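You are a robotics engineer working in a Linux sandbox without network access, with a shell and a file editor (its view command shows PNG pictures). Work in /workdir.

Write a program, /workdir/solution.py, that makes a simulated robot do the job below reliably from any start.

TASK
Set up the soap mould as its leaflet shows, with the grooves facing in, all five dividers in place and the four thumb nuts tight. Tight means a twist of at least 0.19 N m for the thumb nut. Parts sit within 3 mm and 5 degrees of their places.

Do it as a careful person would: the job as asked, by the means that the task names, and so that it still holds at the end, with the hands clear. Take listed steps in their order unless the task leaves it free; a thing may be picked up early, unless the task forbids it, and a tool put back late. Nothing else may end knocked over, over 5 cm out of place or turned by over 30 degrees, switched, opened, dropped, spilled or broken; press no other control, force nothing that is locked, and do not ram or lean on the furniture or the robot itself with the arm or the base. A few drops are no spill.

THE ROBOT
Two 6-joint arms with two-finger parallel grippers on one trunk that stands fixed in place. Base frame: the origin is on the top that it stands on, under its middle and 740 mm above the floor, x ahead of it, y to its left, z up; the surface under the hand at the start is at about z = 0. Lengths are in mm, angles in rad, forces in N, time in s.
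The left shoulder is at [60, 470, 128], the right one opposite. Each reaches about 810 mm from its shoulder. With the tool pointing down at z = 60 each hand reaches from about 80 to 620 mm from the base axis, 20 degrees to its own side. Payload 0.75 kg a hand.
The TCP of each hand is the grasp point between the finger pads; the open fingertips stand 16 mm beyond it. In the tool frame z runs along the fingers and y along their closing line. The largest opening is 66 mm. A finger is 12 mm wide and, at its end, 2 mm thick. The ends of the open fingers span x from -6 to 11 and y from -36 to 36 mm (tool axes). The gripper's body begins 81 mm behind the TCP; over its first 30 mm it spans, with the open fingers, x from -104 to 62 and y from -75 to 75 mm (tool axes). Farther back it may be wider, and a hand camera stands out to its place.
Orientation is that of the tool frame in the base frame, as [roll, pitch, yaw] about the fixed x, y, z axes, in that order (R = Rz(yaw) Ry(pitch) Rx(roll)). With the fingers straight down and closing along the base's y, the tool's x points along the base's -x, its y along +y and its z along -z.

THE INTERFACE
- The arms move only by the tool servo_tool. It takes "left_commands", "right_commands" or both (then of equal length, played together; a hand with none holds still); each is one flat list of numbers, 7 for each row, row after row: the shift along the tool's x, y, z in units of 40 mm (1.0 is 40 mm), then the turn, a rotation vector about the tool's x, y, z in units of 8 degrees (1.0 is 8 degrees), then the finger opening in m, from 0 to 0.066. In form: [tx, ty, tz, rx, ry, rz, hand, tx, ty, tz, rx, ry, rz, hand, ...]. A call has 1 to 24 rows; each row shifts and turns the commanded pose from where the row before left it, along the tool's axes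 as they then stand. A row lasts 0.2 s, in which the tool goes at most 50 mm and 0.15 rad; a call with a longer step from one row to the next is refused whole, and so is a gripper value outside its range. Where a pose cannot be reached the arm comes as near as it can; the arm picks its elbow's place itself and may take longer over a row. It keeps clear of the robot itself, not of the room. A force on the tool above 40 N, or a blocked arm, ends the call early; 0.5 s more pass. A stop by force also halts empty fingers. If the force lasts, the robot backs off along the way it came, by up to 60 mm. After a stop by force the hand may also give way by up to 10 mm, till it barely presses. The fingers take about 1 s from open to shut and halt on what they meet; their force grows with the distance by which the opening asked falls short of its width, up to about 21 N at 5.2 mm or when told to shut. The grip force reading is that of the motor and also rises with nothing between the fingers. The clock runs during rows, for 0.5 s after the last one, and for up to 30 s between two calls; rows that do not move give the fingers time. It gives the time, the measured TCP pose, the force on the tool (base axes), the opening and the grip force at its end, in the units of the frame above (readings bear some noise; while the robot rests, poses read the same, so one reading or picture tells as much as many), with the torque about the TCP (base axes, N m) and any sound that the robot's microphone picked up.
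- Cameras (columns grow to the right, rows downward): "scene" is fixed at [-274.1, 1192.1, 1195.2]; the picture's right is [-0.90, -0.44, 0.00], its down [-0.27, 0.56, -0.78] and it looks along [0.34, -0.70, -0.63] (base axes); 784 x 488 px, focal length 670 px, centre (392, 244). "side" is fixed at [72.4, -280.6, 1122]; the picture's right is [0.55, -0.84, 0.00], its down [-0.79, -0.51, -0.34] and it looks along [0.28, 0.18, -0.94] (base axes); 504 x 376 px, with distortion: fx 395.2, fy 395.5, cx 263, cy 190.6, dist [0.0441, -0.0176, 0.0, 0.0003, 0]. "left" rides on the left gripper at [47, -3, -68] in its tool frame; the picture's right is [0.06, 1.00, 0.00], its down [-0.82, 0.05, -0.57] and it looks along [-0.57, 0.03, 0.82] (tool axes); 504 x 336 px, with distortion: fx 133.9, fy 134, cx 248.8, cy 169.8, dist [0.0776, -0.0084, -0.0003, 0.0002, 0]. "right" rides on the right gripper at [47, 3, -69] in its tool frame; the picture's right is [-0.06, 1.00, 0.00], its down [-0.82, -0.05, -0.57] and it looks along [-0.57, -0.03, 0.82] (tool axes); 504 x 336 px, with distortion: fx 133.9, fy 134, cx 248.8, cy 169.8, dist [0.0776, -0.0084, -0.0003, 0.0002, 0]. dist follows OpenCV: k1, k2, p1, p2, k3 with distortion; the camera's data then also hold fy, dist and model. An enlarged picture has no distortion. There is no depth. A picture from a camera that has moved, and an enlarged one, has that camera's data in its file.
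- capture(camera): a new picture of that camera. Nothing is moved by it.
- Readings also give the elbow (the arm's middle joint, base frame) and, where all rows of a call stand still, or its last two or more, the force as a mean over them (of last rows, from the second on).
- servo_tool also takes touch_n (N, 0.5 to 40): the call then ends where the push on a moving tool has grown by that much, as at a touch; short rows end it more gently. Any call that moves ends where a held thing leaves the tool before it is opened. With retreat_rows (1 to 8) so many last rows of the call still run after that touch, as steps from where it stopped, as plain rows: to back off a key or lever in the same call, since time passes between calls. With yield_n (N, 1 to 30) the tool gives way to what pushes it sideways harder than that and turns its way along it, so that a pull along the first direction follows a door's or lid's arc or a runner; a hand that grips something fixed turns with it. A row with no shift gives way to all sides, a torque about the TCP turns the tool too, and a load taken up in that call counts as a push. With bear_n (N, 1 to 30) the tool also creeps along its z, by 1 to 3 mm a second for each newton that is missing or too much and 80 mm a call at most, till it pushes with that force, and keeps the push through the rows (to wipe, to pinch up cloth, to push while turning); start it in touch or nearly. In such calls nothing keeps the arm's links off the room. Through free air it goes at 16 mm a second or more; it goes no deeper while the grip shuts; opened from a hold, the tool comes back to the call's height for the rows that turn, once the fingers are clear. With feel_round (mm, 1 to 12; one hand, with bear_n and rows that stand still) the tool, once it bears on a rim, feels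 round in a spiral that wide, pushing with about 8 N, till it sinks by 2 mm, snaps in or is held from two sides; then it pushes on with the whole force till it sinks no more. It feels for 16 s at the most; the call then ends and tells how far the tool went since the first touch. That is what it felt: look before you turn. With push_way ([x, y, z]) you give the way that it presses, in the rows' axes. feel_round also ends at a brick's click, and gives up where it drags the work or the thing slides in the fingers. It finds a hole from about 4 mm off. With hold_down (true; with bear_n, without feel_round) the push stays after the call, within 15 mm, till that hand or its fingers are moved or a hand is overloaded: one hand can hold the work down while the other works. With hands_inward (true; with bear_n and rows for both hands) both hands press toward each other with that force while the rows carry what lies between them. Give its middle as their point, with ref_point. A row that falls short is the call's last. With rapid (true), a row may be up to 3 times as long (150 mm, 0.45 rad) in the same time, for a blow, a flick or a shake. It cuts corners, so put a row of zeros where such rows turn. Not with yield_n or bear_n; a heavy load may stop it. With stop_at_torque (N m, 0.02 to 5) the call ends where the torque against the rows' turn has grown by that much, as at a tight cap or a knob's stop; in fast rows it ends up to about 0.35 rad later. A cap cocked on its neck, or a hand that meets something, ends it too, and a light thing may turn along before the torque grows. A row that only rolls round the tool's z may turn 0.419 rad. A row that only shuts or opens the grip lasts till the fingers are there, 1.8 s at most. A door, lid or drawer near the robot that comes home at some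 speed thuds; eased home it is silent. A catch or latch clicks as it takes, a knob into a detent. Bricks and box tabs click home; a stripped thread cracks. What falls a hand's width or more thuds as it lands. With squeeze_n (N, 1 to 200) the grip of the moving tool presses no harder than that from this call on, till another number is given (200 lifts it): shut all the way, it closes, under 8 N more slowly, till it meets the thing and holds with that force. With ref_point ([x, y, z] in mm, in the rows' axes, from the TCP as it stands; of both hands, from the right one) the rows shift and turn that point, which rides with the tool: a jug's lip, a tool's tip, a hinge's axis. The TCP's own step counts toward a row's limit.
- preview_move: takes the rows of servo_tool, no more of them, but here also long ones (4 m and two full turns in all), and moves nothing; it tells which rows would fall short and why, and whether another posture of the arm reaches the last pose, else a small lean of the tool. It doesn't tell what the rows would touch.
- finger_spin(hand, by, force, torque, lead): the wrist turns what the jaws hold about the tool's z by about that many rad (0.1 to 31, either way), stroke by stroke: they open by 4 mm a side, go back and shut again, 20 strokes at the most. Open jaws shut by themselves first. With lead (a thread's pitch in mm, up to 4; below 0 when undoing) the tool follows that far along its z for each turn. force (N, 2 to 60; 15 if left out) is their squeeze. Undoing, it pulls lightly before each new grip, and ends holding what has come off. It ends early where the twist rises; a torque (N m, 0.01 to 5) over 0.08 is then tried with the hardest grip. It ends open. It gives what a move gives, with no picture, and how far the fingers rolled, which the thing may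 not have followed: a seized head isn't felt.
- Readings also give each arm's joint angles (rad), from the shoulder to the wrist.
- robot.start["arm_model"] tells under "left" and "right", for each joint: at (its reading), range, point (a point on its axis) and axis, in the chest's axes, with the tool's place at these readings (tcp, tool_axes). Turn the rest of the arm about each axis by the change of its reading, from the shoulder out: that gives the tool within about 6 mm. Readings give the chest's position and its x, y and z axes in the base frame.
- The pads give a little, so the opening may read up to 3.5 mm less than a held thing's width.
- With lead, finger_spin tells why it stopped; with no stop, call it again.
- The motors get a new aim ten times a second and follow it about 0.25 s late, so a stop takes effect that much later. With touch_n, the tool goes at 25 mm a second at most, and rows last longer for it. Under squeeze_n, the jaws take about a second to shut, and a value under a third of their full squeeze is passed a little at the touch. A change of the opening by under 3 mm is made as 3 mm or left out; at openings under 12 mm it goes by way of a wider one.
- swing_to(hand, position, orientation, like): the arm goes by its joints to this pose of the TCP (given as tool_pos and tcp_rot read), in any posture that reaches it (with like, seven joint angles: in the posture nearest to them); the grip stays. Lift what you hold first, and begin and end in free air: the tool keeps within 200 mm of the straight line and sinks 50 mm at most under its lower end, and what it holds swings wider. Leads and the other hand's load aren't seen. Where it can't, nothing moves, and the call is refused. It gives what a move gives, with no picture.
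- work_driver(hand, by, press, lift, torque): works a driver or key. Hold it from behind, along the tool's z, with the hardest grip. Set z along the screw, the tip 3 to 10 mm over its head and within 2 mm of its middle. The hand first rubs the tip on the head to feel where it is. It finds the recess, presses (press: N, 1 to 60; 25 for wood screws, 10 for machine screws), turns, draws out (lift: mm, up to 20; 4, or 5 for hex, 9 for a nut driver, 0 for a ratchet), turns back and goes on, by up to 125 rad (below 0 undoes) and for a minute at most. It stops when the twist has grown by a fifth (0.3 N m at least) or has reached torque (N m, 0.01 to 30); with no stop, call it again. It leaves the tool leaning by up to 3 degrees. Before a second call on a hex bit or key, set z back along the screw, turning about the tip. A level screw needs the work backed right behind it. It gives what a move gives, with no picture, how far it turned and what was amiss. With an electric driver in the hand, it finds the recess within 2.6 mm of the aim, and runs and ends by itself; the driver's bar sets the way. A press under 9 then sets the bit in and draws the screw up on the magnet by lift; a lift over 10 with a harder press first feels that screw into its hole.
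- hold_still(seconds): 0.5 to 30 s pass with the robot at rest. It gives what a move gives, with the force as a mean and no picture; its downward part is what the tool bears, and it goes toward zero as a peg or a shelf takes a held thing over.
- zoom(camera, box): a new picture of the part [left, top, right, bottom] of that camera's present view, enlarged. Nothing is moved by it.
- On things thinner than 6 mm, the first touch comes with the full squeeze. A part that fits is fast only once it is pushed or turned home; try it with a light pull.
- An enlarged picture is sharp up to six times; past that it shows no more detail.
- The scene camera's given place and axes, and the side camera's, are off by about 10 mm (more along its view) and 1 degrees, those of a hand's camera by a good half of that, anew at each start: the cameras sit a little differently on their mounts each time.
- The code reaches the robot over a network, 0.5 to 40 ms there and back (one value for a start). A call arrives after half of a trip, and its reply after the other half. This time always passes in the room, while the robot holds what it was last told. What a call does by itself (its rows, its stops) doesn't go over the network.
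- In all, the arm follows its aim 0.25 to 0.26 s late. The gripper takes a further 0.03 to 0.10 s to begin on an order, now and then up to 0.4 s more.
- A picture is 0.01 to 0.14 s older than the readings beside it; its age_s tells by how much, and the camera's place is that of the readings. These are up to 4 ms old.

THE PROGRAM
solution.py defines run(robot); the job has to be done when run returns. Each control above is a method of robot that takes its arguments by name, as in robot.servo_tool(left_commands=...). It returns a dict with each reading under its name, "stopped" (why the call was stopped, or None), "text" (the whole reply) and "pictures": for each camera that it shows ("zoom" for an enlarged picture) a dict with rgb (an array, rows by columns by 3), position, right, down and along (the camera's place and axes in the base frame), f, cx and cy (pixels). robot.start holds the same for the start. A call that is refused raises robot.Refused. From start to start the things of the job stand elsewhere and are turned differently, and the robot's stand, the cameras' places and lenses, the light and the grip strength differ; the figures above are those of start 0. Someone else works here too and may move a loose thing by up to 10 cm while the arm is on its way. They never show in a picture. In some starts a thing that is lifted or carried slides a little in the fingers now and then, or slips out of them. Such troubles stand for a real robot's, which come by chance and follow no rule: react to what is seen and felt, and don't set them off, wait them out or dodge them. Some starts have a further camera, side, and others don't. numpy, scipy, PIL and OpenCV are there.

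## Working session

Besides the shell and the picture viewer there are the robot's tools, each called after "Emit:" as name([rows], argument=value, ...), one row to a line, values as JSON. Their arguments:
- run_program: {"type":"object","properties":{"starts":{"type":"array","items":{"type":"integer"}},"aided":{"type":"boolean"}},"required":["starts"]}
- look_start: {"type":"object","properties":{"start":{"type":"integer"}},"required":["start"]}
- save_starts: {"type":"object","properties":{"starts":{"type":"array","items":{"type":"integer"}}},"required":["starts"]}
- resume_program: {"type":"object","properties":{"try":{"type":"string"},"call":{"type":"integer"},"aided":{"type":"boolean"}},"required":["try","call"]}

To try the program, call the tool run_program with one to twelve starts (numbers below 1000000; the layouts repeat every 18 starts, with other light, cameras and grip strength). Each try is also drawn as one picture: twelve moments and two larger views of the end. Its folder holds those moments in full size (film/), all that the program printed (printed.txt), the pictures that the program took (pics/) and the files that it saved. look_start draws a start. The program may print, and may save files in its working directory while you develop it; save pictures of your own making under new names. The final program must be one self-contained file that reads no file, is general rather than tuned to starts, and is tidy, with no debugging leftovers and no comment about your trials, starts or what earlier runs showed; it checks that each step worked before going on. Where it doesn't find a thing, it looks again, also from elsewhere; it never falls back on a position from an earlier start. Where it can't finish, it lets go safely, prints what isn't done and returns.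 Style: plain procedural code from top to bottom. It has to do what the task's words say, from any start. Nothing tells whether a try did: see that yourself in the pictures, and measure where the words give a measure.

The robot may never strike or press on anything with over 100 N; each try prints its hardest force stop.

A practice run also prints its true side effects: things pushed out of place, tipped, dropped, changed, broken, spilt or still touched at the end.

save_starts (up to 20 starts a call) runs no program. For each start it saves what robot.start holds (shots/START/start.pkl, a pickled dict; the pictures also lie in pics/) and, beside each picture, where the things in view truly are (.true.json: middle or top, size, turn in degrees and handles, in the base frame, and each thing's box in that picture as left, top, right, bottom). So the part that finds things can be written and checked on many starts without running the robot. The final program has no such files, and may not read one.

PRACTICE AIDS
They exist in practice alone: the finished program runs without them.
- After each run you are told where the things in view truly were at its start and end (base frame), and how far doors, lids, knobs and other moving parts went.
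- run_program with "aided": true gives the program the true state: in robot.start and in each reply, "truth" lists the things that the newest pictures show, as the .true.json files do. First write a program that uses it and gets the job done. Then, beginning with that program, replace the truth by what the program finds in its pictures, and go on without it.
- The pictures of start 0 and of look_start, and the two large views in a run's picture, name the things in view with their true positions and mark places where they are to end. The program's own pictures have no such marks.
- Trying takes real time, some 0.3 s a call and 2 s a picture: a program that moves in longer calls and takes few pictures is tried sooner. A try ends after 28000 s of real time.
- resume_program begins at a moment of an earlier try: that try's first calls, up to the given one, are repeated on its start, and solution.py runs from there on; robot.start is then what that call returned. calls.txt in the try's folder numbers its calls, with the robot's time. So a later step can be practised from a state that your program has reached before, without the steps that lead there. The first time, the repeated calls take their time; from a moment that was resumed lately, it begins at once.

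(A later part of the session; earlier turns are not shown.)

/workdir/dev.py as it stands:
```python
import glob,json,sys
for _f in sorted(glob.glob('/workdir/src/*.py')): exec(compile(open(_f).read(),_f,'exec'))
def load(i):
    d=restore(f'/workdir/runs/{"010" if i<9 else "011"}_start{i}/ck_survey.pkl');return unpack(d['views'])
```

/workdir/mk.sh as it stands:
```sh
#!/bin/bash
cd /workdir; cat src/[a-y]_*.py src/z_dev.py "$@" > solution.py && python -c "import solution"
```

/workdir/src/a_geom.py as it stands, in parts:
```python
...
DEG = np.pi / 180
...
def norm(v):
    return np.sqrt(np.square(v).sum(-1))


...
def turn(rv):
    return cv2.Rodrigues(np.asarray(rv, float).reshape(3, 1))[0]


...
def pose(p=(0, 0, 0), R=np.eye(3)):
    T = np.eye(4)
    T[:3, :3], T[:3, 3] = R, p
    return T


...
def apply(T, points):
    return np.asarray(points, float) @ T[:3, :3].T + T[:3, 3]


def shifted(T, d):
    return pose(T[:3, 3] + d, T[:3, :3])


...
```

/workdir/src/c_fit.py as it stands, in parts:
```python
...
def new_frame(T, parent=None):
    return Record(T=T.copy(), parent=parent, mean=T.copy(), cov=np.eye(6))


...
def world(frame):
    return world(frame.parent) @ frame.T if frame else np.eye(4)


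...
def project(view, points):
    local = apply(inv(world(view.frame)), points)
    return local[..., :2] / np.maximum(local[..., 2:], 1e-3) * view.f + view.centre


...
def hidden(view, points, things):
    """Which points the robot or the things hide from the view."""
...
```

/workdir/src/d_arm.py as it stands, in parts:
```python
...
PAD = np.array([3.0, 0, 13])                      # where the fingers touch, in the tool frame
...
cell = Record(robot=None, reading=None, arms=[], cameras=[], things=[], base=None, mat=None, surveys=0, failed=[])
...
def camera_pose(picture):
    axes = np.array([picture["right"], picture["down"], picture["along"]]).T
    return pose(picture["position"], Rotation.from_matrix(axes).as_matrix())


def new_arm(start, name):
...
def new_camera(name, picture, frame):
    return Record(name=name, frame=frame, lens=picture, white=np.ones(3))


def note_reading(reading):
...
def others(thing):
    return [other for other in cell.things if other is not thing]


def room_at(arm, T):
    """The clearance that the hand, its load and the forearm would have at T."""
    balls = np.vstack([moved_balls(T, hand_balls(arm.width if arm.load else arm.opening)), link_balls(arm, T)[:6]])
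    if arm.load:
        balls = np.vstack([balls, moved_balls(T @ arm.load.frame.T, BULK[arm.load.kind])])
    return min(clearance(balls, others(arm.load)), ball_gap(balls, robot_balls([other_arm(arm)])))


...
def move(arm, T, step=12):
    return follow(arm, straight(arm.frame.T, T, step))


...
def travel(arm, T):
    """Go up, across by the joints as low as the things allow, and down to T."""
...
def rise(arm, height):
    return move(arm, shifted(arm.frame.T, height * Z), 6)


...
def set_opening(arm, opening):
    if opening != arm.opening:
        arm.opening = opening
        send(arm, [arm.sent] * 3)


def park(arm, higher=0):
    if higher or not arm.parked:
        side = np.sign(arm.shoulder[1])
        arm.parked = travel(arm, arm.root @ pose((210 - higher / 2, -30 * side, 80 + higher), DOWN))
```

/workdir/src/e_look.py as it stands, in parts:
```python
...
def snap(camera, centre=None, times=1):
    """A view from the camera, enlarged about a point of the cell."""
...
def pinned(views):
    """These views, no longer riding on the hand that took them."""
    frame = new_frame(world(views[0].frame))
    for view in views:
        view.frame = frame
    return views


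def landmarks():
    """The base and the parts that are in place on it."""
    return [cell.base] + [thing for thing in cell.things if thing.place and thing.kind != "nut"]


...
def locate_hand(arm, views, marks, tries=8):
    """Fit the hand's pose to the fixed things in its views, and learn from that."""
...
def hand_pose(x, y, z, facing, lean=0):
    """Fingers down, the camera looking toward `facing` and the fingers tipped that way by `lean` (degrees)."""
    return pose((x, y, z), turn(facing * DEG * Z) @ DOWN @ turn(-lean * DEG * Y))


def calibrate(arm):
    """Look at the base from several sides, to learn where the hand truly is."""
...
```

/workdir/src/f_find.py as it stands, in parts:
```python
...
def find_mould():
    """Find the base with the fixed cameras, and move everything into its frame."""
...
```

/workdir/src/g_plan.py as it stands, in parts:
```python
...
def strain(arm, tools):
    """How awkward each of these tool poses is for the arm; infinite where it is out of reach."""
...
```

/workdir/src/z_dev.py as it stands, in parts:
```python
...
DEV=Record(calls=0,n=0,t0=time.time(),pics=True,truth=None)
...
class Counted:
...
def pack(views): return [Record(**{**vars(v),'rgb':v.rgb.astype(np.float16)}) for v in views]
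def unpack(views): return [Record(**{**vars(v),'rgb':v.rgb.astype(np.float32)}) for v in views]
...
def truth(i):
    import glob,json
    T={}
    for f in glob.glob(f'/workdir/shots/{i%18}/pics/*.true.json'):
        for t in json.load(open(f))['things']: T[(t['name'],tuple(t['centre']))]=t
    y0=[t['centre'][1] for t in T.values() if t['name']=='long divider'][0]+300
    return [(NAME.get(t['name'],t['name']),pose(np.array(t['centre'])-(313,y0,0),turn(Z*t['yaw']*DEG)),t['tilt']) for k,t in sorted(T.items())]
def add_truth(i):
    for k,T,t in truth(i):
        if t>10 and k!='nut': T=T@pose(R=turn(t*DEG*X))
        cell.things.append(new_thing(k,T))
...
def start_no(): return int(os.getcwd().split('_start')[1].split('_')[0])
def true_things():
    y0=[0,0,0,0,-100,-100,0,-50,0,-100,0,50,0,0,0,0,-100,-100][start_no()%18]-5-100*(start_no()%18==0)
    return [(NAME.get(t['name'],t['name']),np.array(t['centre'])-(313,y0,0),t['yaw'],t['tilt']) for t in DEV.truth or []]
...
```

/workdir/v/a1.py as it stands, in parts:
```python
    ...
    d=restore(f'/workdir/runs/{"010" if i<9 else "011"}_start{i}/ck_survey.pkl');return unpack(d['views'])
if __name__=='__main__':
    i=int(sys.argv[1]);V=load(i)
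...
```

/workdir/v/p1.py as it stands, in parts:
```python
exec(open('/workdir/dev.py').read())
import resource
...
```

View /workdir/v/o.png

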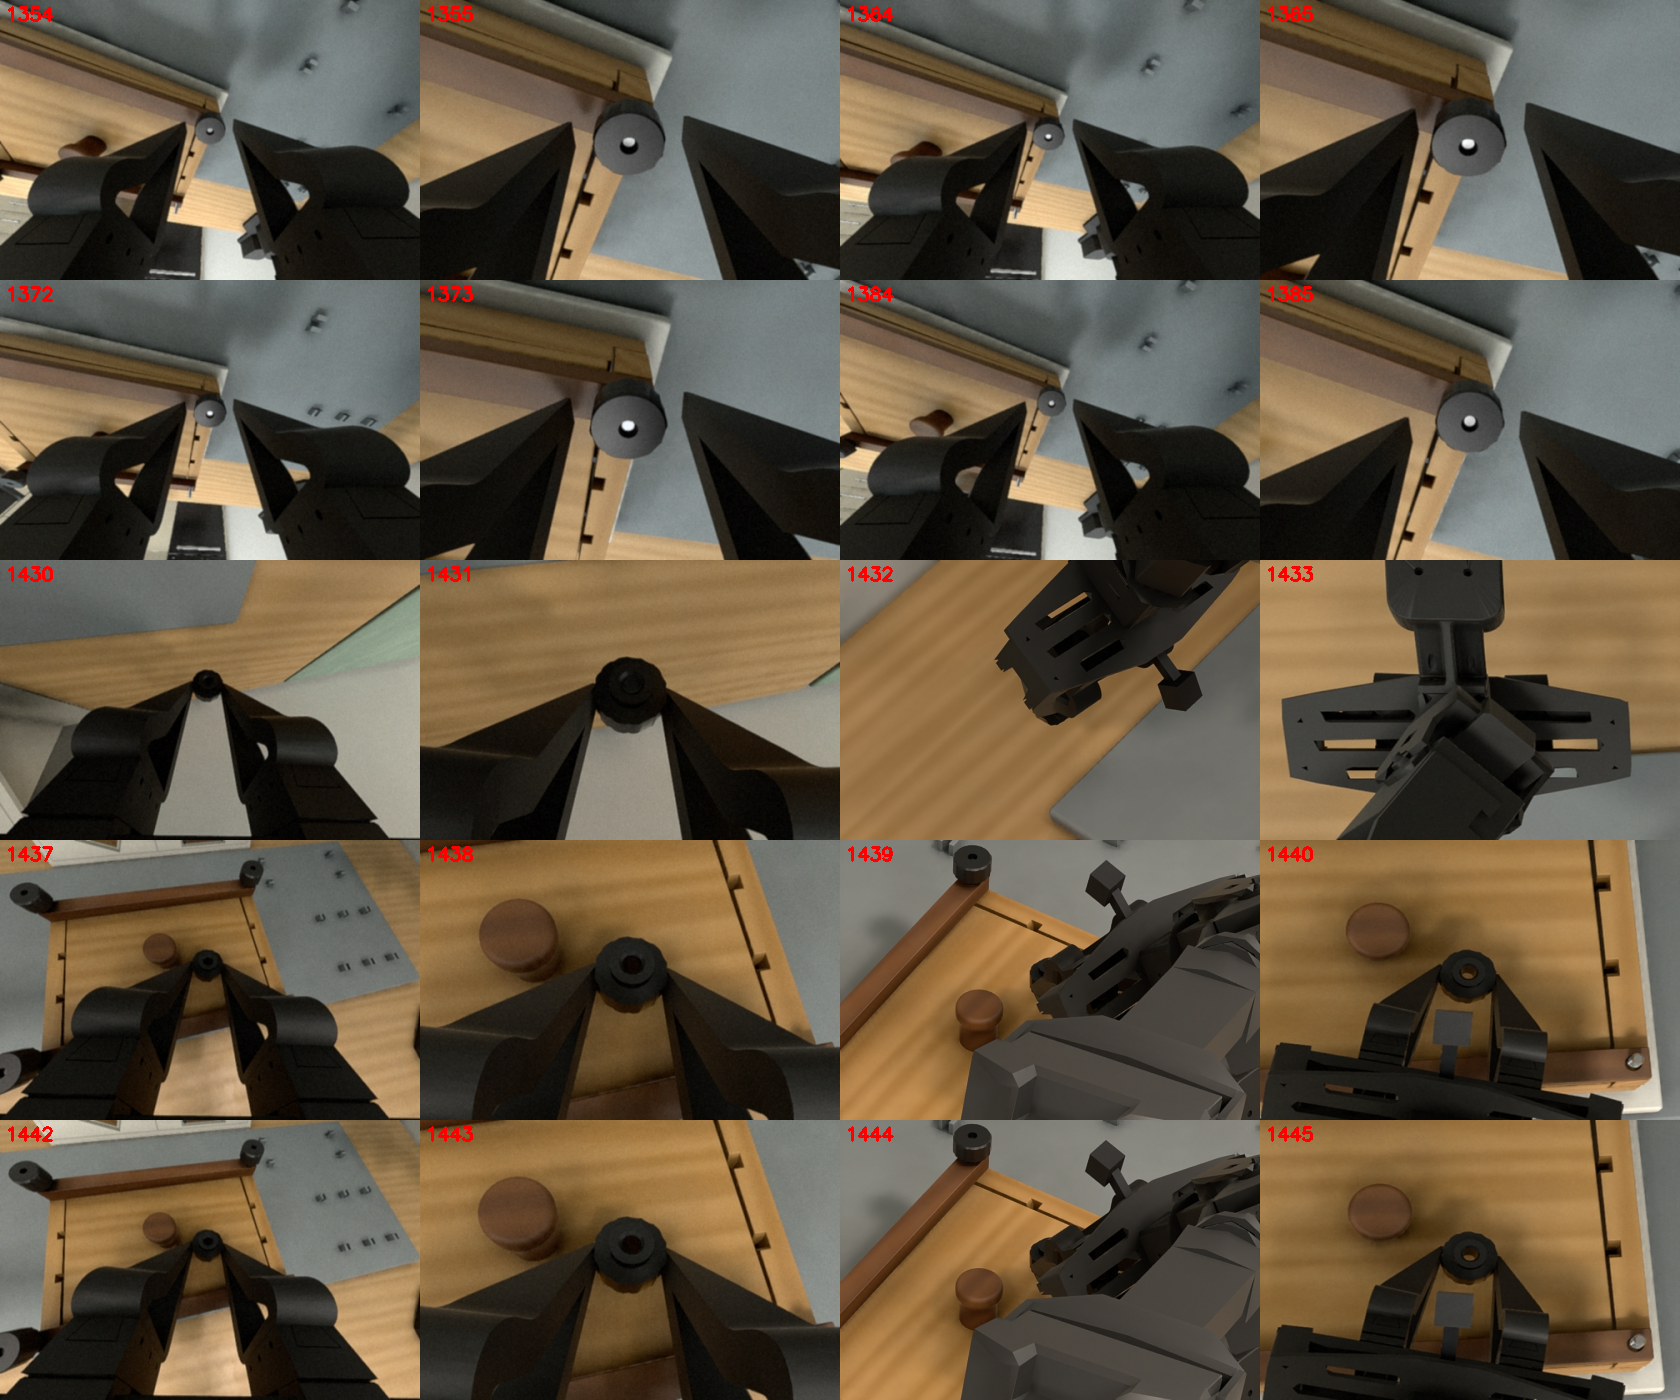

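```bash
cd /workdir && cat > x7.py <<'E'
def tn(p):
    c=[e for e in true_things() if e[0]=='nut']
    return min(c,key=lambda e:norm(e[1]-p)) if c else None
OUT=[]
def collect(arm,p,tag):
    rec=dict(tag=tag,views=[],p=p)
    park(arm)
    for camera in cell.cameras: rec['views'].append((camera.name,pack([snap(camera,p,6)])[0]))
    set_opening(arm,66);used=[]
    for name,d,h in (('top',-47,50),('hover',0,58),('low',130,42),('low',130,42),('low',130,42),('mid',70,42)):
        c=[]
        for facing in range(0,360,15):
            way=turn(facing*DEG*Z)@X
            for lean in (0,15,30):
                T=hand_pose(*(p-d*way+h*Z),facing,lean)
                s=strain(arm,T[None])[0]
                if np.isfinite(s) and room_at(arm,T)>10:
                    v=Record(frame=new_frame(T@arm.camera.frame.T),balls=np.zeros((0,4)))
                    if not hidden(v,p[None],[t for t in cell.things if norm(t.frame.T[:3,3]-p)>12])[0]:
                        c.append((s+lean/20+(sum(3*max(way@u,0)**2 for u in used) if name=='low' else 0),facing,lean,T,way))
        if not c: print('no pose',name);continue
        s,facing,lean,T,way=min(c,key=lambda e:e[0])
        if name=='low': used.append(way)
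        travel(arm,T)
        locate_hand(arm,[snap(arm.camera)],landmarks()+[cell.mat])
        V=pinned([snap(arm.camera,p,6),snap(arm.camera,p,2.5)])
        rec['views']+=[(name,pack(V)[0]),(name+'2',pack(V)[1])]
        print('view',name,facing,lean,tn(p))
    rec['truth']=tn(p);rec['things']=[(t.kind,world(t.frame)) for t in cell.things]
    OUT.append(rec);pickle.dump(OUT,open('nuts.pkl','wb'))
def held_views(arm,tag):
    p=apply(arm.frame.T,PAD);rec=dict(tag=tag,p=p,tool=arm.frame.T.copy(),views=[])
    V=pinned([snap(arm.camera,p,6),snap(arm.camera,p,2.5),snap(arm.camera,p,10)])
    rec['views']=[('held',pack(V)[0]),('held2',pack(V)[1]),('held10',pack(V)[2])]+[(c.name,pack([snap(c,p,6)])[0]) for c in cell.cameras]
    rec['truth']=tn(p);rec['things']=[(t.kind,world(t.frame)) for t in cell.things];print('held',tag,rec['truth'])
    OUT.append(rec);pickle.dump(OUT,open('nuts.pkl','wb'))
def run(robot):
    robot=Counted(robot);start=robot.start;cell.robot=robot;DEV.pics=False
    cell.arms = [new_arm(start, name) for name in ("left", "right")]
    cell.cameras = [new_camera(name, picture, new_frame(camera_pose(picture))) for name, picture in start["pictures"].items() if name in ("scene", "side")]
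    note_reading(start)
    for arm in cell.arms: park(arm)
    find_mould();arm=cell.arms[0];calibrate(arm);add_truth(start_no())
    nuts=[(T[:3,3],t) for k,T,t in truth(start_no()) if k=='nut']
    for p,t in nuts:
        if t>5 or p[2]<12: collect(arm,p,'odd')
    # flip an upright nut
    best=None
    for p,t in nuts:
        if t<5 and p[2]>12:
            me=min(cell.things,key=lambda th:norm(th.frame.T[:3,3]-p));keep=cell.things;cell.things=others(me);arm.opening=40
            for facing in range(0,360,15):
                Ts=[hand_pose(*(p+(0,0,dz)),facing,l)@pose(-PAD) for l,dz in ((45,1.5),(-45,4.6),(45,4.6),(-45,-1.5))]
                s=strain(arm,np.array(Ts)).sum()
                if np.isfinite(s):
                    r=min(room_at(arm,shifted(T,8*Z)) for T in Ts)
                    if r>1 and (best is None or s-min(r,6)<best[0]): best=(s-min(r,6),p,facing,me)
            cell.things=keep
    arm.opening=66
    if best is None: print('no flip');return
    _,p,facing,me=best;print('flip',p,facing)
    collect(arm,p,'upright');cell.things=others(me)
    for k,(dz0,z1) in enumerate(((1.5,22.6),(0,16.5))):
        set_opening(arm,44)
        T=hand_pose(*(p+(0,0,dz0)),facing,45)@pose(-PAD)
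        travel(arm,shifted(T,45*Z));locate_hand(arm,[snap(arm.camera)],landmarks()+[cell.mat])
        for h in (26,14,0): move(arm,shifted(T,h*Z),5)
        set_opening(arm,0);print('closed',arm.width);rise(arm,45);held_views(arm,f'held{k}a')
        T=hand_pose(p[0],p[1],z1,facing,-45)@pose(-PAD)
        move(arm,shifted(T,45*Z));locate_hand(arm,[snap(arm.camera)],landmarks()+[cell.mat]);held_views(arm,f'held{k}b')
        for h in (20,8,0): move(arm,shifted(T,h*Z),3)
        set_opening(arm,44);rise(arm,50);snap(arm.camera);e=tn(p);print('set down',e);p=e[1]
        collect(arm,p,f'flip{k}')
    park(arm);print('END',DEV.calls,time.time()-DEV.t0)
E
./mk.sh x7.py
```

```text
(no output)
```

Emit:
run_program(starts=[19,20,23,24,28,31,32,34], aided=true)

```text
start 19: the program ran to its end; ended at 250 s after 196 calls; force stops 0; side effects: none; picture: runs/024_start19/film.png
truly, at the start (base frame, mm): long mould wall middle [460.0, -5.0, 30.0], turned -90.0 degrees; short mould wall middle [303.0, -183.0, 35.0], turned -180.0 degrees; long divider middle [460.0, -305.0, 26.0], turned -90.0 degrees; clamp bar middle [425.0, 290.0, 16.0], turned -90.0 degrees; long mould wall middle [518.0, -5.0, 30.0], turned 90.0 degrees; short mould wall middle [303.0, -233.0, 35.0], turned 0.0 degrees; long divider middle [518.0, -305.0, 26.0], turned -90.0 degrees; clamp bar middle [475.0, 290.0, 16.0], turned -90.0 degrees; short divider middle [310.0, -295.0, 26.0], turned 0.0 degrees; short divider middle [310.0, -347.0, 26.0], turned 0.0 degrees; short divider middle [310.0, -399.0, 26.0], turned 0.0 degrees; mould lid middle [218.0, 261.0, 32.0], turned 81.0 degrees; thumb nut middle [379.0, 396.0, 18.0], turned -141.0 degrees; thumb nut middle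 [575.0, 368.0, 11.0], turned -16.0 degrees; thumb nut middle [520.0, 323.0, 18.0], turned 71.0 degrees; thumb nut middle [518.0, 188.0, 18.0], turned -109.0 degrees
truly, at the end (base frame, mm): long mould wall middle [460.0, -5.0, 30.0], turned -90.0 degrees; short mould wall middle [303.0, -183.0, 35.0], turned 180.0 degrees; long divider middle [460.0, -305.0, 26.0], turned -90.0 degrees; clamp bar middle [425.0, 290.0, 16.0], turned -90.0 degrees; long mould wall middle [518.0, -5.0, 30.0], turned 90.0 degrees; short mould wall middle [303.0, -233.0, 35.0], turned 0.0 degrees; long divider middle [518.0, -305.0, 26.0], turned -90.0 degrees; clamp bar middle [475.0, 290.0, 16.0], turned -90.0 degrees; short divider middle [310.0, -295.0, 26.0], turned 0.0 degrees; short divider middle [310.0, -347.0, 26.0], turned 0.0 degrees; short divider middle [310.0, -399.0, 26.0], turned 0.0 degrees; mould lid middle [218.0, 261.0, 32.0], turned 81.0 degrees; thumb nut middle [376.0, 395.0, 18.0], turned 19.0 degrees; thumb nut middle [575.0, 368.0, 11.0], turned -16.0 degrees; thumb nut middle [520.0, 323.0, 18.0], turned 71.0 degrees; thumb nut middle [518.0, 188.0, 18.0], turned -109.0 degrees

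start 20: the program ran to its end; ended at 290 s after 226 calls; force stops 0; side effects: none; picture: runs/024_start20/film.png
truly, at the start (base frame, mm): long mould wall middle [460.0, -5.0, 30.0], turned -90.0 degrees; short mould wall middle [303.0, -183.0, 35.0], turned 180.0 degrees; long divider middle [460.0, -305.0, 26.0], turned -90.0 degrees; clamp bar middle [395.0, 409.0, 16.0], turned 91.0 degrees; long mould wall middle [508.0, -34.0, 30.0], turned -91.0 degrees; short mould wall middle [241.0, -237.0, 35.0], turned -166.0 degrees; long divider middle [518.0, -305.0, 26.0], turned -90.0 degrees; clamp bar middle [475.0, 290.0, 16.0], turned -90.0 degrees; short divider middle [310.0, -295.0, 26.0], turned 0.0 degrees; short divider middle [310.0, -347.0, 26.0], turned 0.0 degrees; short divider middle [310.0, -399.0, 26.0], turned 0.0 degrees; mould lid middle [212.0, 275.0, 32.0], turned -66.0 degrees; thumb nut middle [522.0, 313.0, 18.0], turned 75.0 degrees; thumb nut middle [576.0, 390.0, 10.0], turned 161.0 degrees; thumb nut middle [579.0, 261.0, 13.0], turned -91.0 degrees; thumb nut middle [544.0, 151.0, 18.0], turned 138.0 degrees
truly, at the end (base frame, mm): long mould wall middle [460.0, -5.0, 30.0], turned -90.0 degrees; short mould wall middle [303.0, -183.0, 35.0], turned 180.0 degrees; long divider middle [460.0, -305.0, 26.0], turned -90.0 degrees; clamp bar middle [395.0, 409.0, 16.0], turned 91.0 degrees; long mould wall middle [508.0, -34.0, 30.0], turned -91.0 degrees; short mould wall middle [241.0, -237.0, 35.0], turned -166.0 degrees; long divider middle [518.0, -305.0, 26.0], turned -90.0 degrees; clamp bar middle [475.0, 290.0, 16.0], turned -90.0 degrees; short divider middle [310.0, -295.0, 26.0], turned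 0.0 degrees; short divider middle [310.0, -347.0, 26.0], turned 0.0 degrees; short divider middle [310.0, -399.0, 26.0], turned 0.0 degrees; mould lid middle [212.0, 275.0, 32.0], turned -66.0 degrees; thumb nut middle [519.0, 313.0, 18.0], turned -135.0 degrees; thumb nut middle [576.0, 390.0, 10.0], turned 161.0 degrees; thumb nut middle [579.0, 261.0, 13.0], turned -91.0 degrees; thumb nut middle [544.0, 151.0, 18.0], turned 138.0 degrees

start 23: the program ran to its end; ended at 242 s after 197 calls; force stops 0; side effects: none; picture: runs/024_start23/film.png
truly, at the start (base frame, mm): long mould wall middle [460.0, -105.0, 30.0], turned -90.0 degrees; short mould wall middle [303.0, -283.0, 35.0], turned -180.0 degrees; long divider middle [460.0, -405.0, 26.0], turned -90.0 degrees; clamp bar middle [425.0, 190.0, 16.0], turned -90.0 degrees; long mould wall middle [518.0, -105.0, 30.0], turned 90.0 degrees; short mould wall middle [303.0, -333.0, 35.0], turned 0.0 degrees; long divider middle [518.0, -405.0, 26.0], turned -90.0 degrees; clamp bar middle [475.0, 190.0, 16.0], turned -90.0 degrees; short divider middle [310.0, -395.0, 26.0], turned 0.0 degrees; short divider middle [310.0, -447.0, 26.0], turned 0.0 degrees; short divider middle [310.0, -499.0, 26.0], turned 0.0 degrees; mould lid middle [253.0, 274.0, 32.0], turned 123.0 degrees; thumb nut middle [577.0, 296.0, 11.0], turned 111.0 degrees; thumb nut middle [555.0, 243.0, 18.0], turned -73.0 degrees; thumb nut middle [380.0, 93.0, 18.0], turned 170.0 degrees; thumb nut middle [542.0, 63.0, 18.0], turned 159.0 degrees
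truly, at the end (base frame, mm): long mould wall middle [460.0, -105.0, 30.0], turned -90.0 degrees; short mould wall middle [303.0, -283.0, 35.0], turned 180.0 degrees; long divider middle [460.0, -405.0, 26.0], turned -90.0 degrees; clamp bar middle [425.0, 190.0, 16.0], turned -90.0 degrees; long mould wall middle [518.0, -105.0, 30.0], turned 90.0 degrees; short mould wall middle [303.0, -333.0, 35.0], turned 0.0 degrees; long divider middle [518.0, -405.0, 26.0], turned -90.0 degrees; clamp bar middle [475.0, 190.0, 16.0], turned -90.0 degrees; short divider middle [310.0, -395.0, 26.0], turned 0.0 degrees; short divider middle [310.0, -447.0, 26.0], turned 0.0 degrees; short divider middle [310.0, -499.0, 26.0], turned 0.0 degrees; mould lid middle [253.0, 274.0, 32.0], turned 123.0 degrees; thumb nut middle [577.0, 296.0, 11.0], turned 111.0 degrees; thumb nut middle [519.0, 185.0, 18.0], turned -67.0 degrees; thumb nut middle [372.0, 90.0, 18.0], turned 76.0 degrees; thumb nut middle [542.0, 63.0, 18.0], turned 159.0 degrees

start 24: the program ran to its end; ended at 255 s after 198 calls; force stops 0; side effects: none; picture: runs/024_start24/film.png
truly, at the start (base frame, mm): long mould wall middle [460.0, -5.0, 30.0], turned -90.0 degrees; short mould wall middle [303.0, -183.0, 35.0], turned -180.0 degrees; long divider middle [460.0, -305.0, 26.0], turned -90.0 degrees; clamp bar middle [425.0, 290.0, 16.0], turned -90.0 degrees; long mould wall middle [518.0, -5.0, 30.0], turned 90.0 degrees; short mould wall middle [303.0, -233.0, 35.0], turned 0.0 degrees; long divider middle [518.0, -305.0, 26.0], turned -90.0 degrees; clamp bar middle [475.0, 290.0, 16.0], turned -90.0 degrees; short divider middle [310.0, -295.0, 26.0], turned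 0.0 degrees; short divider middle [310.0, -347.0, 26.0], turned 0.0 degrees; short divider middle [310.0, -399.0, 26.0], turned 0.0 degrees; mould lid middle [218.0, 284.0, 32.0], turned 59.0 degrees; thumb nut middle [552.0, 444.0, 12.0], turned 38.0 degrees; thumb nut middle [532.0, 387.0, 18.0], turned 136.0 degrees; thumb nut middle [546.0, 282.0, 18.0], turned 20.0 degrees; thumb nut middle [546.0, 176.0, 18.0], turned -150.0 degrees
truly, at the end (base frame, mm): long mould wall middle [460.0, -5.0, 30.0], turned -90.0 degrees; short mould wall middle [303.0, -183.0, 35.0], turned -180.0 degrees; long divider middle [460.0, -305.0, 26.0], turned -90.0 degrees; clamp bar middle [425.0, 290.0, 16.0], turned -90.0 degrees; long mould wall middle [518.0, -5.0, 30.0], turned 90.0 degrees; short mould wall middle [303.0, -233.0, 35.0], turned 0.0 degrees; long divider middle [518.0, -305.0, 26.0], turned -90.0 degrees; clamp bar middle [475.0, 290.0, 16.0], turned -90.0 degrees; short divider middle [310.0, -295.0, 26.0], turned 0.0 degrees; short divider middle [310.0, -347.0, 26.0], turned 0.0 degrees; short divider middle [310.0, -399.0, 26.0], turned 0.0 degrees; mould lid middle [218.0, 284.0, 32.0], turned 59.0 degrees; thumb nut middle [552.0, 444.0, 12.0], turned 38.0 degrees; thumb nut middle [530.0, 384.0, 18.0], turned 165.0 degrees; thumb nut middle [546.0, 282.0, 18.0], turned 20.0 degrees; thumb nut middle [546.0, 176.0, 18.0], turned -150.0 degrees

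start 28: the program ran to its end; ended at 256 s after 196 calls; force stops 0; side effects: none; picture: runs/024_start28/film.png
truly, at the start (base frame, mm): long mould wall middle [460.0, -5.0, 30.0], turned -90.0 degrees; short mould wall middle [303.0, -183.0, 35.0], turned -180.0 degrees; long divider middle [460.0, -305.0, 26.0], turned -90.0 degrees; clamp bar middle [425.0, 290.0, 16.0], turned -90.0 degrees; long mould wall middle [518.0, -5.0, 30.0], turned 90.0 degrees; short mould wall middle [303.0, -233.0, 35.0], turned 0.0 degrees; long divider middle [518.0, -305.0, 26.0], turned -90.0 degrees; clamp bar middle [475.0, 290.0, 16.0], turned -90.0 degrees; short divider middle [310.0, -295.0, 26.0], turned 0.0 degrees; short divider middle [310.0, -347.0, 26.0], turned 0.0 degrees; short divider middle [310.0, -399.0, 26.0], turned 0.0 degrees; mould lid middle [254.0, 266.0, 32.0], turned 28.0 degrees; thumb nut middle [459.0, 452.0, 13.0], turned 2.0 degrees; thumb nut middle [545.0, 379.0, 18.0], turned -141.0 degrees; thumb nut middle [564.0, 258.0, 18.0], turned 78.0 degrees; thumb nut middle [543.0, 189.0, 18.0], turned 116.0 degrees
truly, at the end (base frame, mm): long mould wall middle [460.0, -5.0, 30.0], turned -90.0 degrees; short mould wall middle [303.0, -183.0, 35.0], turned -180.0 degrees; long divider middle [460.0, -305.0, 26.0], turned -90.0 degrees; clamp bar middle [425.0, 290.0, 16.0], turned -90.0 degrees; long mould wall middle [518.0, -5.0, 30.0], turned 90.0 degrees; short mould wall middle [303.0, -233.0, 35.0], turned 0.0 degrees; long divider middle [518.0, -305.0, 26.0], turned -90.0 degrees; clamp bar middle [475.0, 290.0, 16.0], turned -90.0 degrees; short divider middle [310.0, -295.0, 26.0], turned 0.0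 degrees; short divider middle [310.0, -347.0, 26.0], turned 0.0 degrees; short divider middle [310.0, -399.0, 26.0], turned 0.0 degrees; mould lid middle [254.0, 266.0, 32.0], turned 28.0 degrees; thumb nut middle [459.0, 452.0, 13.0], turned 2.0 degrees; thumb nut middle [537.0, 380.0, 18.0], turned 150.0 degrees; thumb nut middle [564.0, 258.0, 18.0], turned 78.0 degrees; thumb nut middle [543.0, 189.0, 18.0], turned 116.0 degrees

start 31: the program ran to its end; ended at 332 s after 255 calls; force stops 0; side effects: none; picture: runs/024_start31/film.png
truly, at the start (base frame, mm): long mould wall middle [465.0, -51.0, 30.0], turned 95.0 degrees; short mould wall middle [303.0, -183.0, 35.0], turned 180.0 degrees; long divider middle [460.0, -305.0, 26.0], turned -90.0 degrees; clamp bar middle [425.0, 290.0, 16.0], turned -90.0 degrees; long mould wall middle [518.0, -5.0, 30.0], turned 90.0 degrees; short mould wall middle [338.0, -249.0, 35.0], turned 7.0 degrees; long divider middle [518.0, -305.0, 26.0], turned -90.0 degrees; clamp bar middle [475.0, 290.0, 16.0], turned -90.0 degrees; short divider middle [310.0, -295.0, 26.0], turned 0.0 degrees; short divider middle [310.0, -347.0, 26.0], turned 0.0 degrees; short divider middle [310.0, -399.0, 26.0], turned 0.0 degrees; mould lid middle [269.0, 366.0, 32.0], turned 67.0 degrees; thumb nut middle [484.0, 444.0, 12.0], turned -6.0 degrees; thumb nut middle [441.0, 451.0, 11.0], turned -157.0 degrees; thumb nut middle [580.0, 353.0, 8.0], turned 146.0 degrees; thumb nut middle [530.0, 200.0, 18.0], turned -90.0 degrees
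truly, at the end (base frame, mm): long mould wall middle [465.0, -51.0, 30.0], turned 94.0 degrees; short mould wall middle [303.0, -183.0, 35.0], turned 180.0 degrees; long divider middle [460.0, -305.0, 26.0], turned -90.0 degrees; clamp bar middle [425.0, 290.0, 16.0], turned -90.0 degrees; long mould wall middle [518.0, -5.0, 30.0], turned 90.0 degrees; short mould wall middle [338.0, -249.0, 35.0], turned 7.0 degrees; long divider middle [518.0, -305.0, 26.0], turned -90.0 degrees; clamp bar middle [475.0, 290.0, 16.0], turned -90.0 degrees; short divider middle [310.0, -295.0, 26.0], turned 0.0 degrees; short divider middle [310.0, -347.0, 26.0], turned 0.0 degrees; short divider middle [310.0, -399.0, 26.0], turned 0.0 degrees; mould lid middle [269.0, 366.0, 32.0], turned 67.0 degrees; thumb nut middle [484.0, 444.0, 12.0], turned -6.0 degrees; thumb nut middle [441.0, 451.0, 11.0], turned -157.0 degrees; thumb nut middle [580.0, 353.0, 8.0], turned 146.0 degrees; thumb nut middle [527.0, 202.0, 18.0], turned 43.0 degrees

start 32: the program ran to its end; ended at 262 s after 198 calls; force stops 0; side effects: none; picture: runs/024_start32/film.png
truly, at the start (base frame, mm): long mould wall middle [460.0, -5.0, 30.0], turned -90.0 degrees; short mould wall middle [303.0, -183.0, 35.0], turned -180.0 degrees; long divider middle [460.0, -305.0, 26.0], turned -90.0 degrees; clamp bar middle [382.0, 288.0, 16.0], turned -100.0 degrees; long mould wall middle [518.0, -5.0, 30.0], turned 90.0 degrees; short mould wall middle [303.0, -233.0, 35.0], turned 0.0 degrees; long divider middle [518.0, -305.0, 26.0], turned -90.0 degrees; clamp bar middle [475.0, 290.0, 16.0], turned -90.0 degrees; short divider middle [310.0, -295.0, 26.0], turned 0.0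 degrees; short divider middle [310.0, -347.0, 26.0], turned 0.0 degrees; short divider middle [310.0, -399.0, 26.0], turned 0.0 degrees; mould lid middle [207.0, 300.0, 32.0], turned -159.0 degrees; thumb nut middle [581.0, 399.0, 13.0], turned -86.0 degrees; thumb nut middle [519.0, 379.0, 18.0], turned -117.0 degrees; thumb nut middle [530.0, 260.0, 18.0], turned -90.0 degrees; thumb nut middle [519.0, 173.0, 18.0], turned -144.0 degrees
truly, at the end (base frame, mm): long mould wall middle [460.0, -5.0, 30.0], turned -90.0 degrees; short mould wall middle [303.0, -183.0, 35.0], turned 180.0 degrees; long divider middle [460.0, -305.0, 26.0], turned -90.0 degrees; clamp bar middle [370.0, 260.0, 16.0], turned -100.0 degrees; long mould wall middle [518.0, -5.0, 30.0], turned 90.0 degrees; short mould wall middle [303.0, -233.0, 35.0], turned 0.0 degrees; long divider middle [518.0, -305.0, 26.0], turned -90.0 degrees; clamp bar middle [475.0, 290.0, 16.0], turned -90.0 degrees; short divider middle [310.0, -295.0, 26.0], turned 0.0 degrees; short divider middle [310.0, -347.0, 26.0], turned 0.0 degrees; short divider middle [310.0, -399.0, 26.0], turned 0.0 degrees; mould lid middle [207.0, 300.0, 32.0], turned -159.0 degrees; thumb nut middle [581.0, 399.0, 13.0], turned -86.0 degrees; thumb nut middle [515.0, 382.0, 18.0], turned 38.0 degrees; thumb nut middle [530.0, 260.0, 18.0], turned -90.0 degrees; thumb nut middle [519.0, 173.0, 18.0], turned -144.0 degrees

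start 34: the program ran to its end; ended at 297 s after 231 calls; force stops 0; side effects: none; picture: runs/024_start34/film.png
truly, at the start (base frame, mm): long mould wall middle [469.0, -145.0, 30.0], turned 96.0 degrees; short mould wall middle [303.0, -283.0, 35.0], turned -180.0 degrees; long divider middle [460.0, -405.0, 26.0], turned -90.0 degrees; clamp bar middle [425.0, 190.0, 16.0], turned -90.0 degrees; long mould wall middle [518.0, -105.0, 30.0], turned 90.0 degrees; short mould wall middle [238.0, -346.0, 35.0], turned 164.0 degrees; long divider middle [518.0, -405.0, 26.0], turned -90.0 degrees; clamp bar middle [569.0, 349.0, 6.0], turned -39.0 degrees; short divider middle [310.0, -395.0, 26.0], turned 0.0 degrees; short divider middle [310.0, -447.0, 26.0], turned 0.0 degrees; short divider middle [310.0, -499.0, 26.0], turned 0.0 degrees; mould lid middle [230.0, 238.0, 32.0], turned 161.0 degrees; thumb nut middle [575.0, 144.0, 10.0], turned 72.0 degrees; thumb nut middle [576.0, 227.0, 10.0], turned -105.0 degrees; thumb nut middle [470.0, 186.0, 18.0], turned -8.0 degrees; thumb nut middle [524.0, 59.0, 18.0], turned 162.0 degrees
truly, at the end (base frame, mm): long mould wall middle [469.0, -145.0, 30.0], turned 96.0 degrees; short mould wall middle [303.0, -283.0, 35.0], turned -180.0 degrees; long divider middle [460.0, -405.0, 26.0], turned -90.0 degrees; clamp bar middle [425.0, 190.0, 16.0], turned -90.0 degrees; long mould wall middle [518.0, -105.0, 30.0], turned 90.0 degrees; short mould wall middle [238.0, -346.0, 35.0], turned 164.0 degrees; long divider middle [518.0, -405.0, 26.0], turned -90.0 degrees; clamp bar middle [569.0, 349.0, 6.0], turned -39.0 degrees; short divider middle [310.0, -395.0, 26.0], turned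 0.0 degrees; short divider middle [310.0, -447.0, 26.0], turned 0.0 degrees; short divider middle [310.0, -499.0, 26.0], turned 0.0 degrees; mould lid middle [230.0, 238.0, 32.0], turned 161.0 degrees; thumb nut middle [575.0, 144.0, 10.0], turned 72.0 degrees; thumb nut middle [576.0, 227.0, 10.0], turned -105.0 degrees; thumb nut middle [467.0, 184.0, 18.0], turned -87.0 degrees; thumb nut middle [524.0, 59.0, 18.0], turned 162.0 degrees
```

```bash
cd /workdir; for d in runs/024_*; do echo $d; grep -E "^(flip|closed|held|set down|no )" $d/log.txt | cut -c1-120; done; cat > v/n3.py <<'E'
exec(open('/workdir/dev.py').read())
def recs():
    R=[]
    for f in sorted(glob.glob('/workdir/runs/024_*/nuts.pkl')):
        for r in pickle.load(open(f,'rb')):
            r['start']=int(f.split('start')[1][:2]);R.append(r)
    return R
def crop(v,p,mm=48,n=150,gain=None):
    v=unpack([v])[0];s=v.f/norm(p-world(v.frame)[:3,3]);c=project(v,p)
    k=mm*s/n;M=np.array([[k,0,c[0]-k*n/2],[0,k,c[1]-k*n/2]])
    im=cv2.warpAffine(v.rgb,M,(n,n),flags=cv2.INTER_LINEAR|cv2.WARP_INVERSE_MAP)
    return (255*(np.clip(im/255,0,1))**0.7).astype(np.uint8)[...,::-1].copy()
if __name__=='__main__' and len(sys.argv)>1:
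    R=[r for r in recs() if r['tag'] in sys.argv[1:]];rows=[]
    for r in R:
        ims=[crop(v,r['truth'][1]) for n,v in r['views'] if n[-1]!='2']
        ims+=[ims[0]*0]*(8-len(ims));row=np.hstack(ims);cv2.putText(row,f"{r['start']} t{r['truth'][3]}",(2,12),0,.45,(0,0,255),1);rows.append(row)
    cv2.imwrite('/workdir/v/o.png',np.vstack(rows))
E
python v/n3.py odd
```

```text
runs/024_start19
flip [ 66. 401.  18.] 30
closed 24.3
held held0a ('nut', array([ 65., 400.,  64.]), -139.0, 0)
held held0b ('nut', array([ 66., 401.,  63.]), -60.0, 90)
set down ('nut', array([ 62., 401.,  23.]), 119.0, 90)
closed 24.4
held held1a ('nut', array([ 62., 400.,  68.]), -63.0, 90)
held held1b ('nut', array([ 63., 400.,  58.]), 18.0, 179)
set down ('nut', array([ 63., 400.,  18.]), 19.0, 180)
runs/024_start20
flip [209. 318.  18.] 60
closed 24.2
held held0a ('nut', array([206., 320.,  61.]), 75.0, 1)
held held0b ('nut', array([209., 319.,  67.]), 150.0, 90)
set down ('nut', array([207., 318.,  23.]), 150.0, 90)
closed 24.2
held held1a ('nut', array([205., 319.,  66.]), 150.0, 90)
held held1b ('nut', array([208., 320.,  62.]), -135.0, 179)
set down ('nut', array([206., 318.,  18.]), -135.0, 180)
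runs/024_start23
flip [ 67. 198.  18.] 30
closed 24.4
held held0a ('nut', array([ 66., 199.,  60.]), 170.0, 1)
held held0b ('nut', array([ 67., 199.,  67.]), 120.0, 90)
set down ('nut', array([ 64., 199.,  23.]), 120.0, 90)
closed 24.4
held held1a ('nut', array([ 63., 200.,  66.]), 120.0, 90)
held held1b ('nut', array([ 65., 200.,  62.]), 78.0, 180)
set down ('nut', array([ 59., 195.,  18.]), 76.0, 180)
runs/024_start24
flip [219. 392.  18.] 60
closed 24.1
held held0a ('nut', array([217., 392.,  62.]), 136.0, 0)
held held0b ('nut', array([219., 393.,  66.]), 150.0, 89)
set down ('nut', array([218., 391.,  23.]), 150.0, 90)
closed 24.1
held held1a ('nut', array([217., 391.,  66.]), 150.0, 90)
held held1b ('nut', array([218., 392.,  59.]), 165.0, 179)
set down ('nut', array([217., 389.,  18.]), 165.0, 180)
runs/024_start28
flip [232. 384.  18.] 75
closed 24.8
held held0a ('nut', array([229., 384.,  60.]), -141.0, 1)
held held0b ('nut', array([231., 388.,  70.]), 166.0, 90)
set down ('nut', array([225., 387.,  23.]), 165.0, 90)
closed 24.5
held held1a ('nut', array([221., 387.,  66.]), 165.0, 90)
held held1b ('nut', array([224., 390.,  64.]), 149.0, 179)
set down ('nut', array([224., 385.,  18.]), 150.0, 180)
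runs/024_start31
flip [217. 205.  18.] 60
closed 24.8
held held0a ('nut', array([215., 206.,  56.]), -90.0, 0)
held held0b ('nut', array([217., 206.,  70.]), -30.0, 89)
set down ('nut', array([214., 206.,  23.]), -29.0, 90)
closed 24.5
held held1a ('nut', array([214., 206.,  67.]), -29.0, 90)
held held1b ('nut', array([214., 210.,  63.]), 43.0, 179)
set down ('nut', array([214., 207.,  18.]), 43.0, 180)
runs/024_start32
flip [206. 384.  18.] 45
closed 24.1
held held0a ('nut', array([204., 386.,  63.]), -118.0, 0)
held held0b ('nut', array([205., 387.,  63.]), -46.0, 89)
set down ('nut', array([203., 386.,  23.]), -45.0, 90)
closed 24.8
held held1a ('nut', array([201., 387.,  68.]), -46.0, 90)
held held1b ('nut', array([202., 389.,  57.]), 38.0, 179)
set down ('nut', array([202., 387.,  18.]), 38.0, 180)
runs/024_start34
flip [157. 291.  18.] 45
closed 24.4
held held0a ('nut', array([156., 292.,  61.]), -7.0, 0)
held held0b ('nut', array([156., 290.,  65.]), -45.0, 89)
set down ('nut', array([154., 289.,  23.]), -45.0, 90)
closed 24.4
held held1a ('nut', array([153., 289.,  67.]), -45.0, 90)
held held1b ('nut', array([155., 293.,  60.]), -87.0, 179)
set down ('nut', array([154., 289.,  18.]), -87.0, 180)
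```

View /workdir/v/o.png

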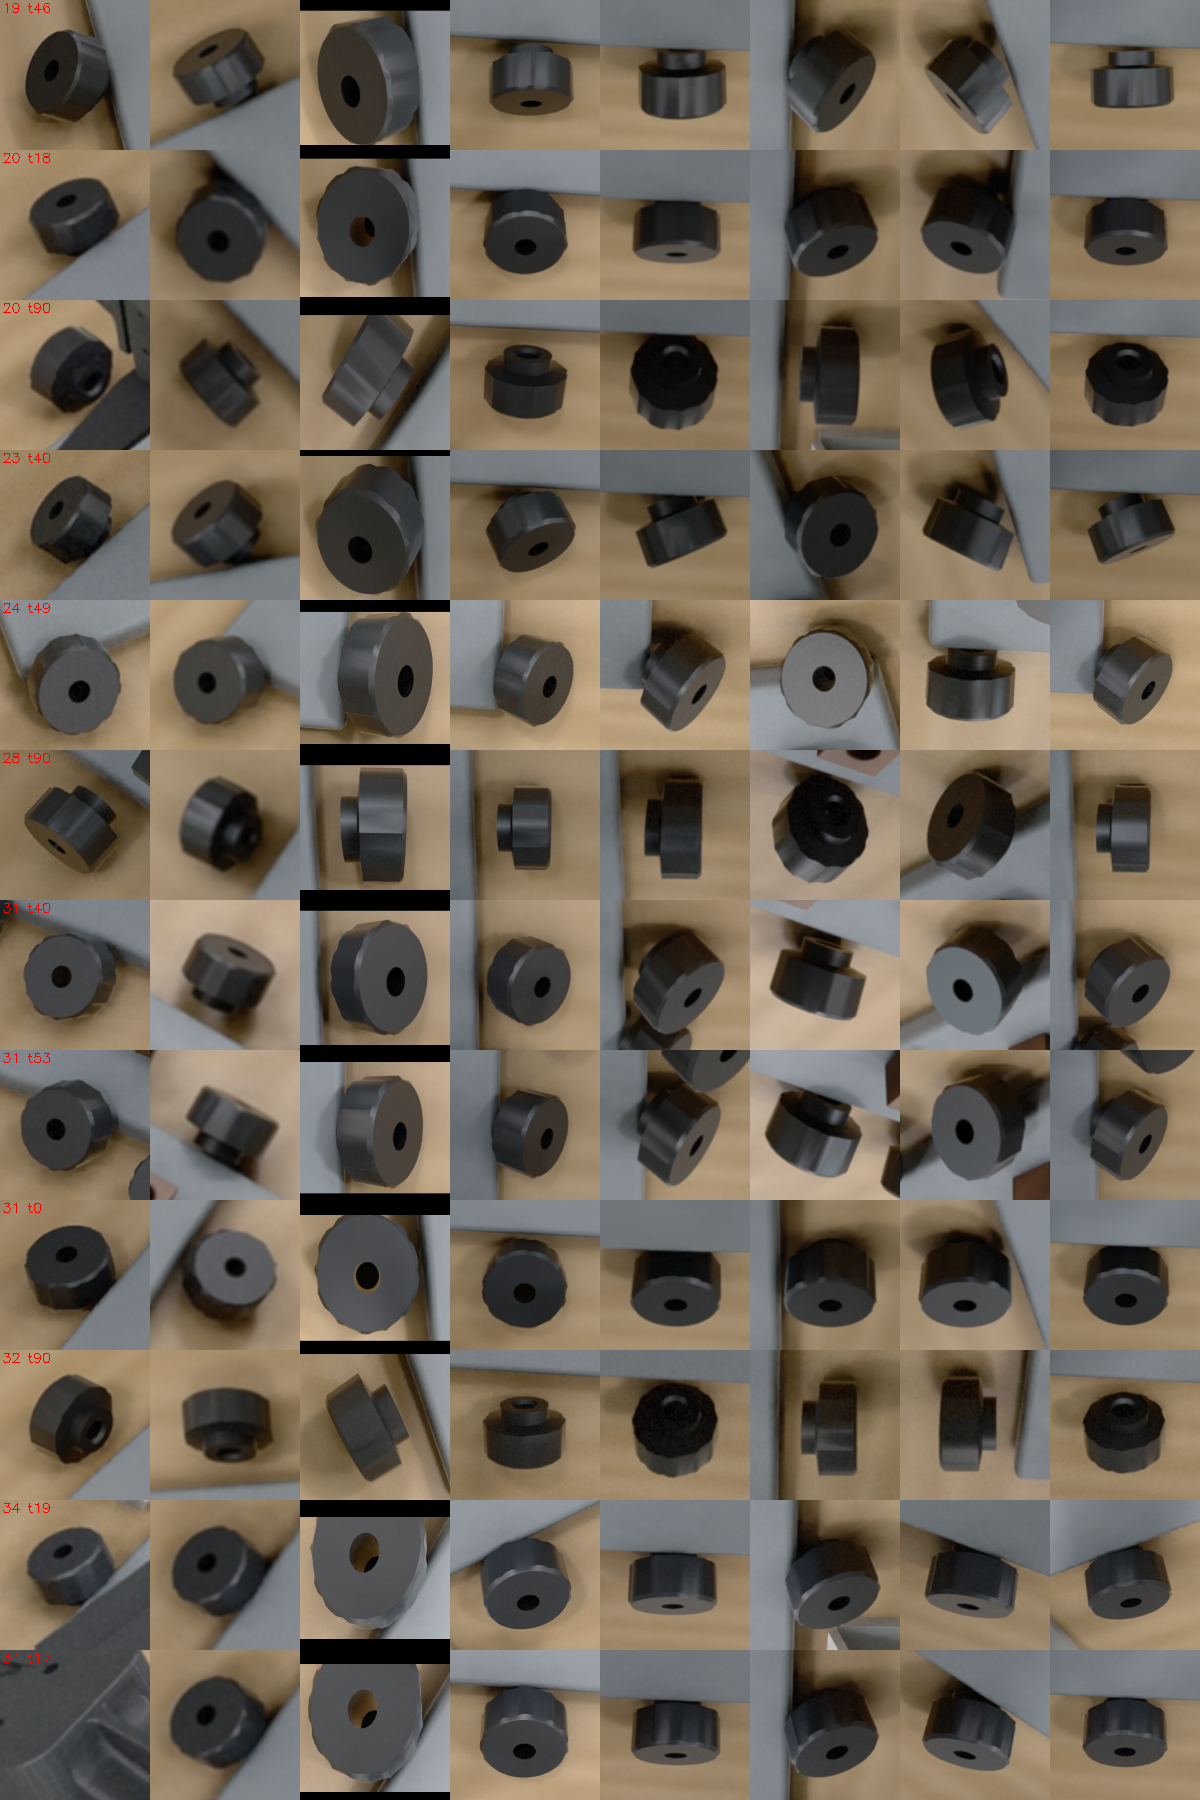

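```bash
cd /workdir && python v/n3.py upright flip1 && python - <<'E'
import cv2
im=cv2.imread('/workdir/v/o.png');cv2.imwrite('/workdir/v/o.png',cv2.resize(im[:1500],None,fx=.85,fy=.85,interpolation=cv2.INTER_AREA))
E
```

```text
(no output)
```

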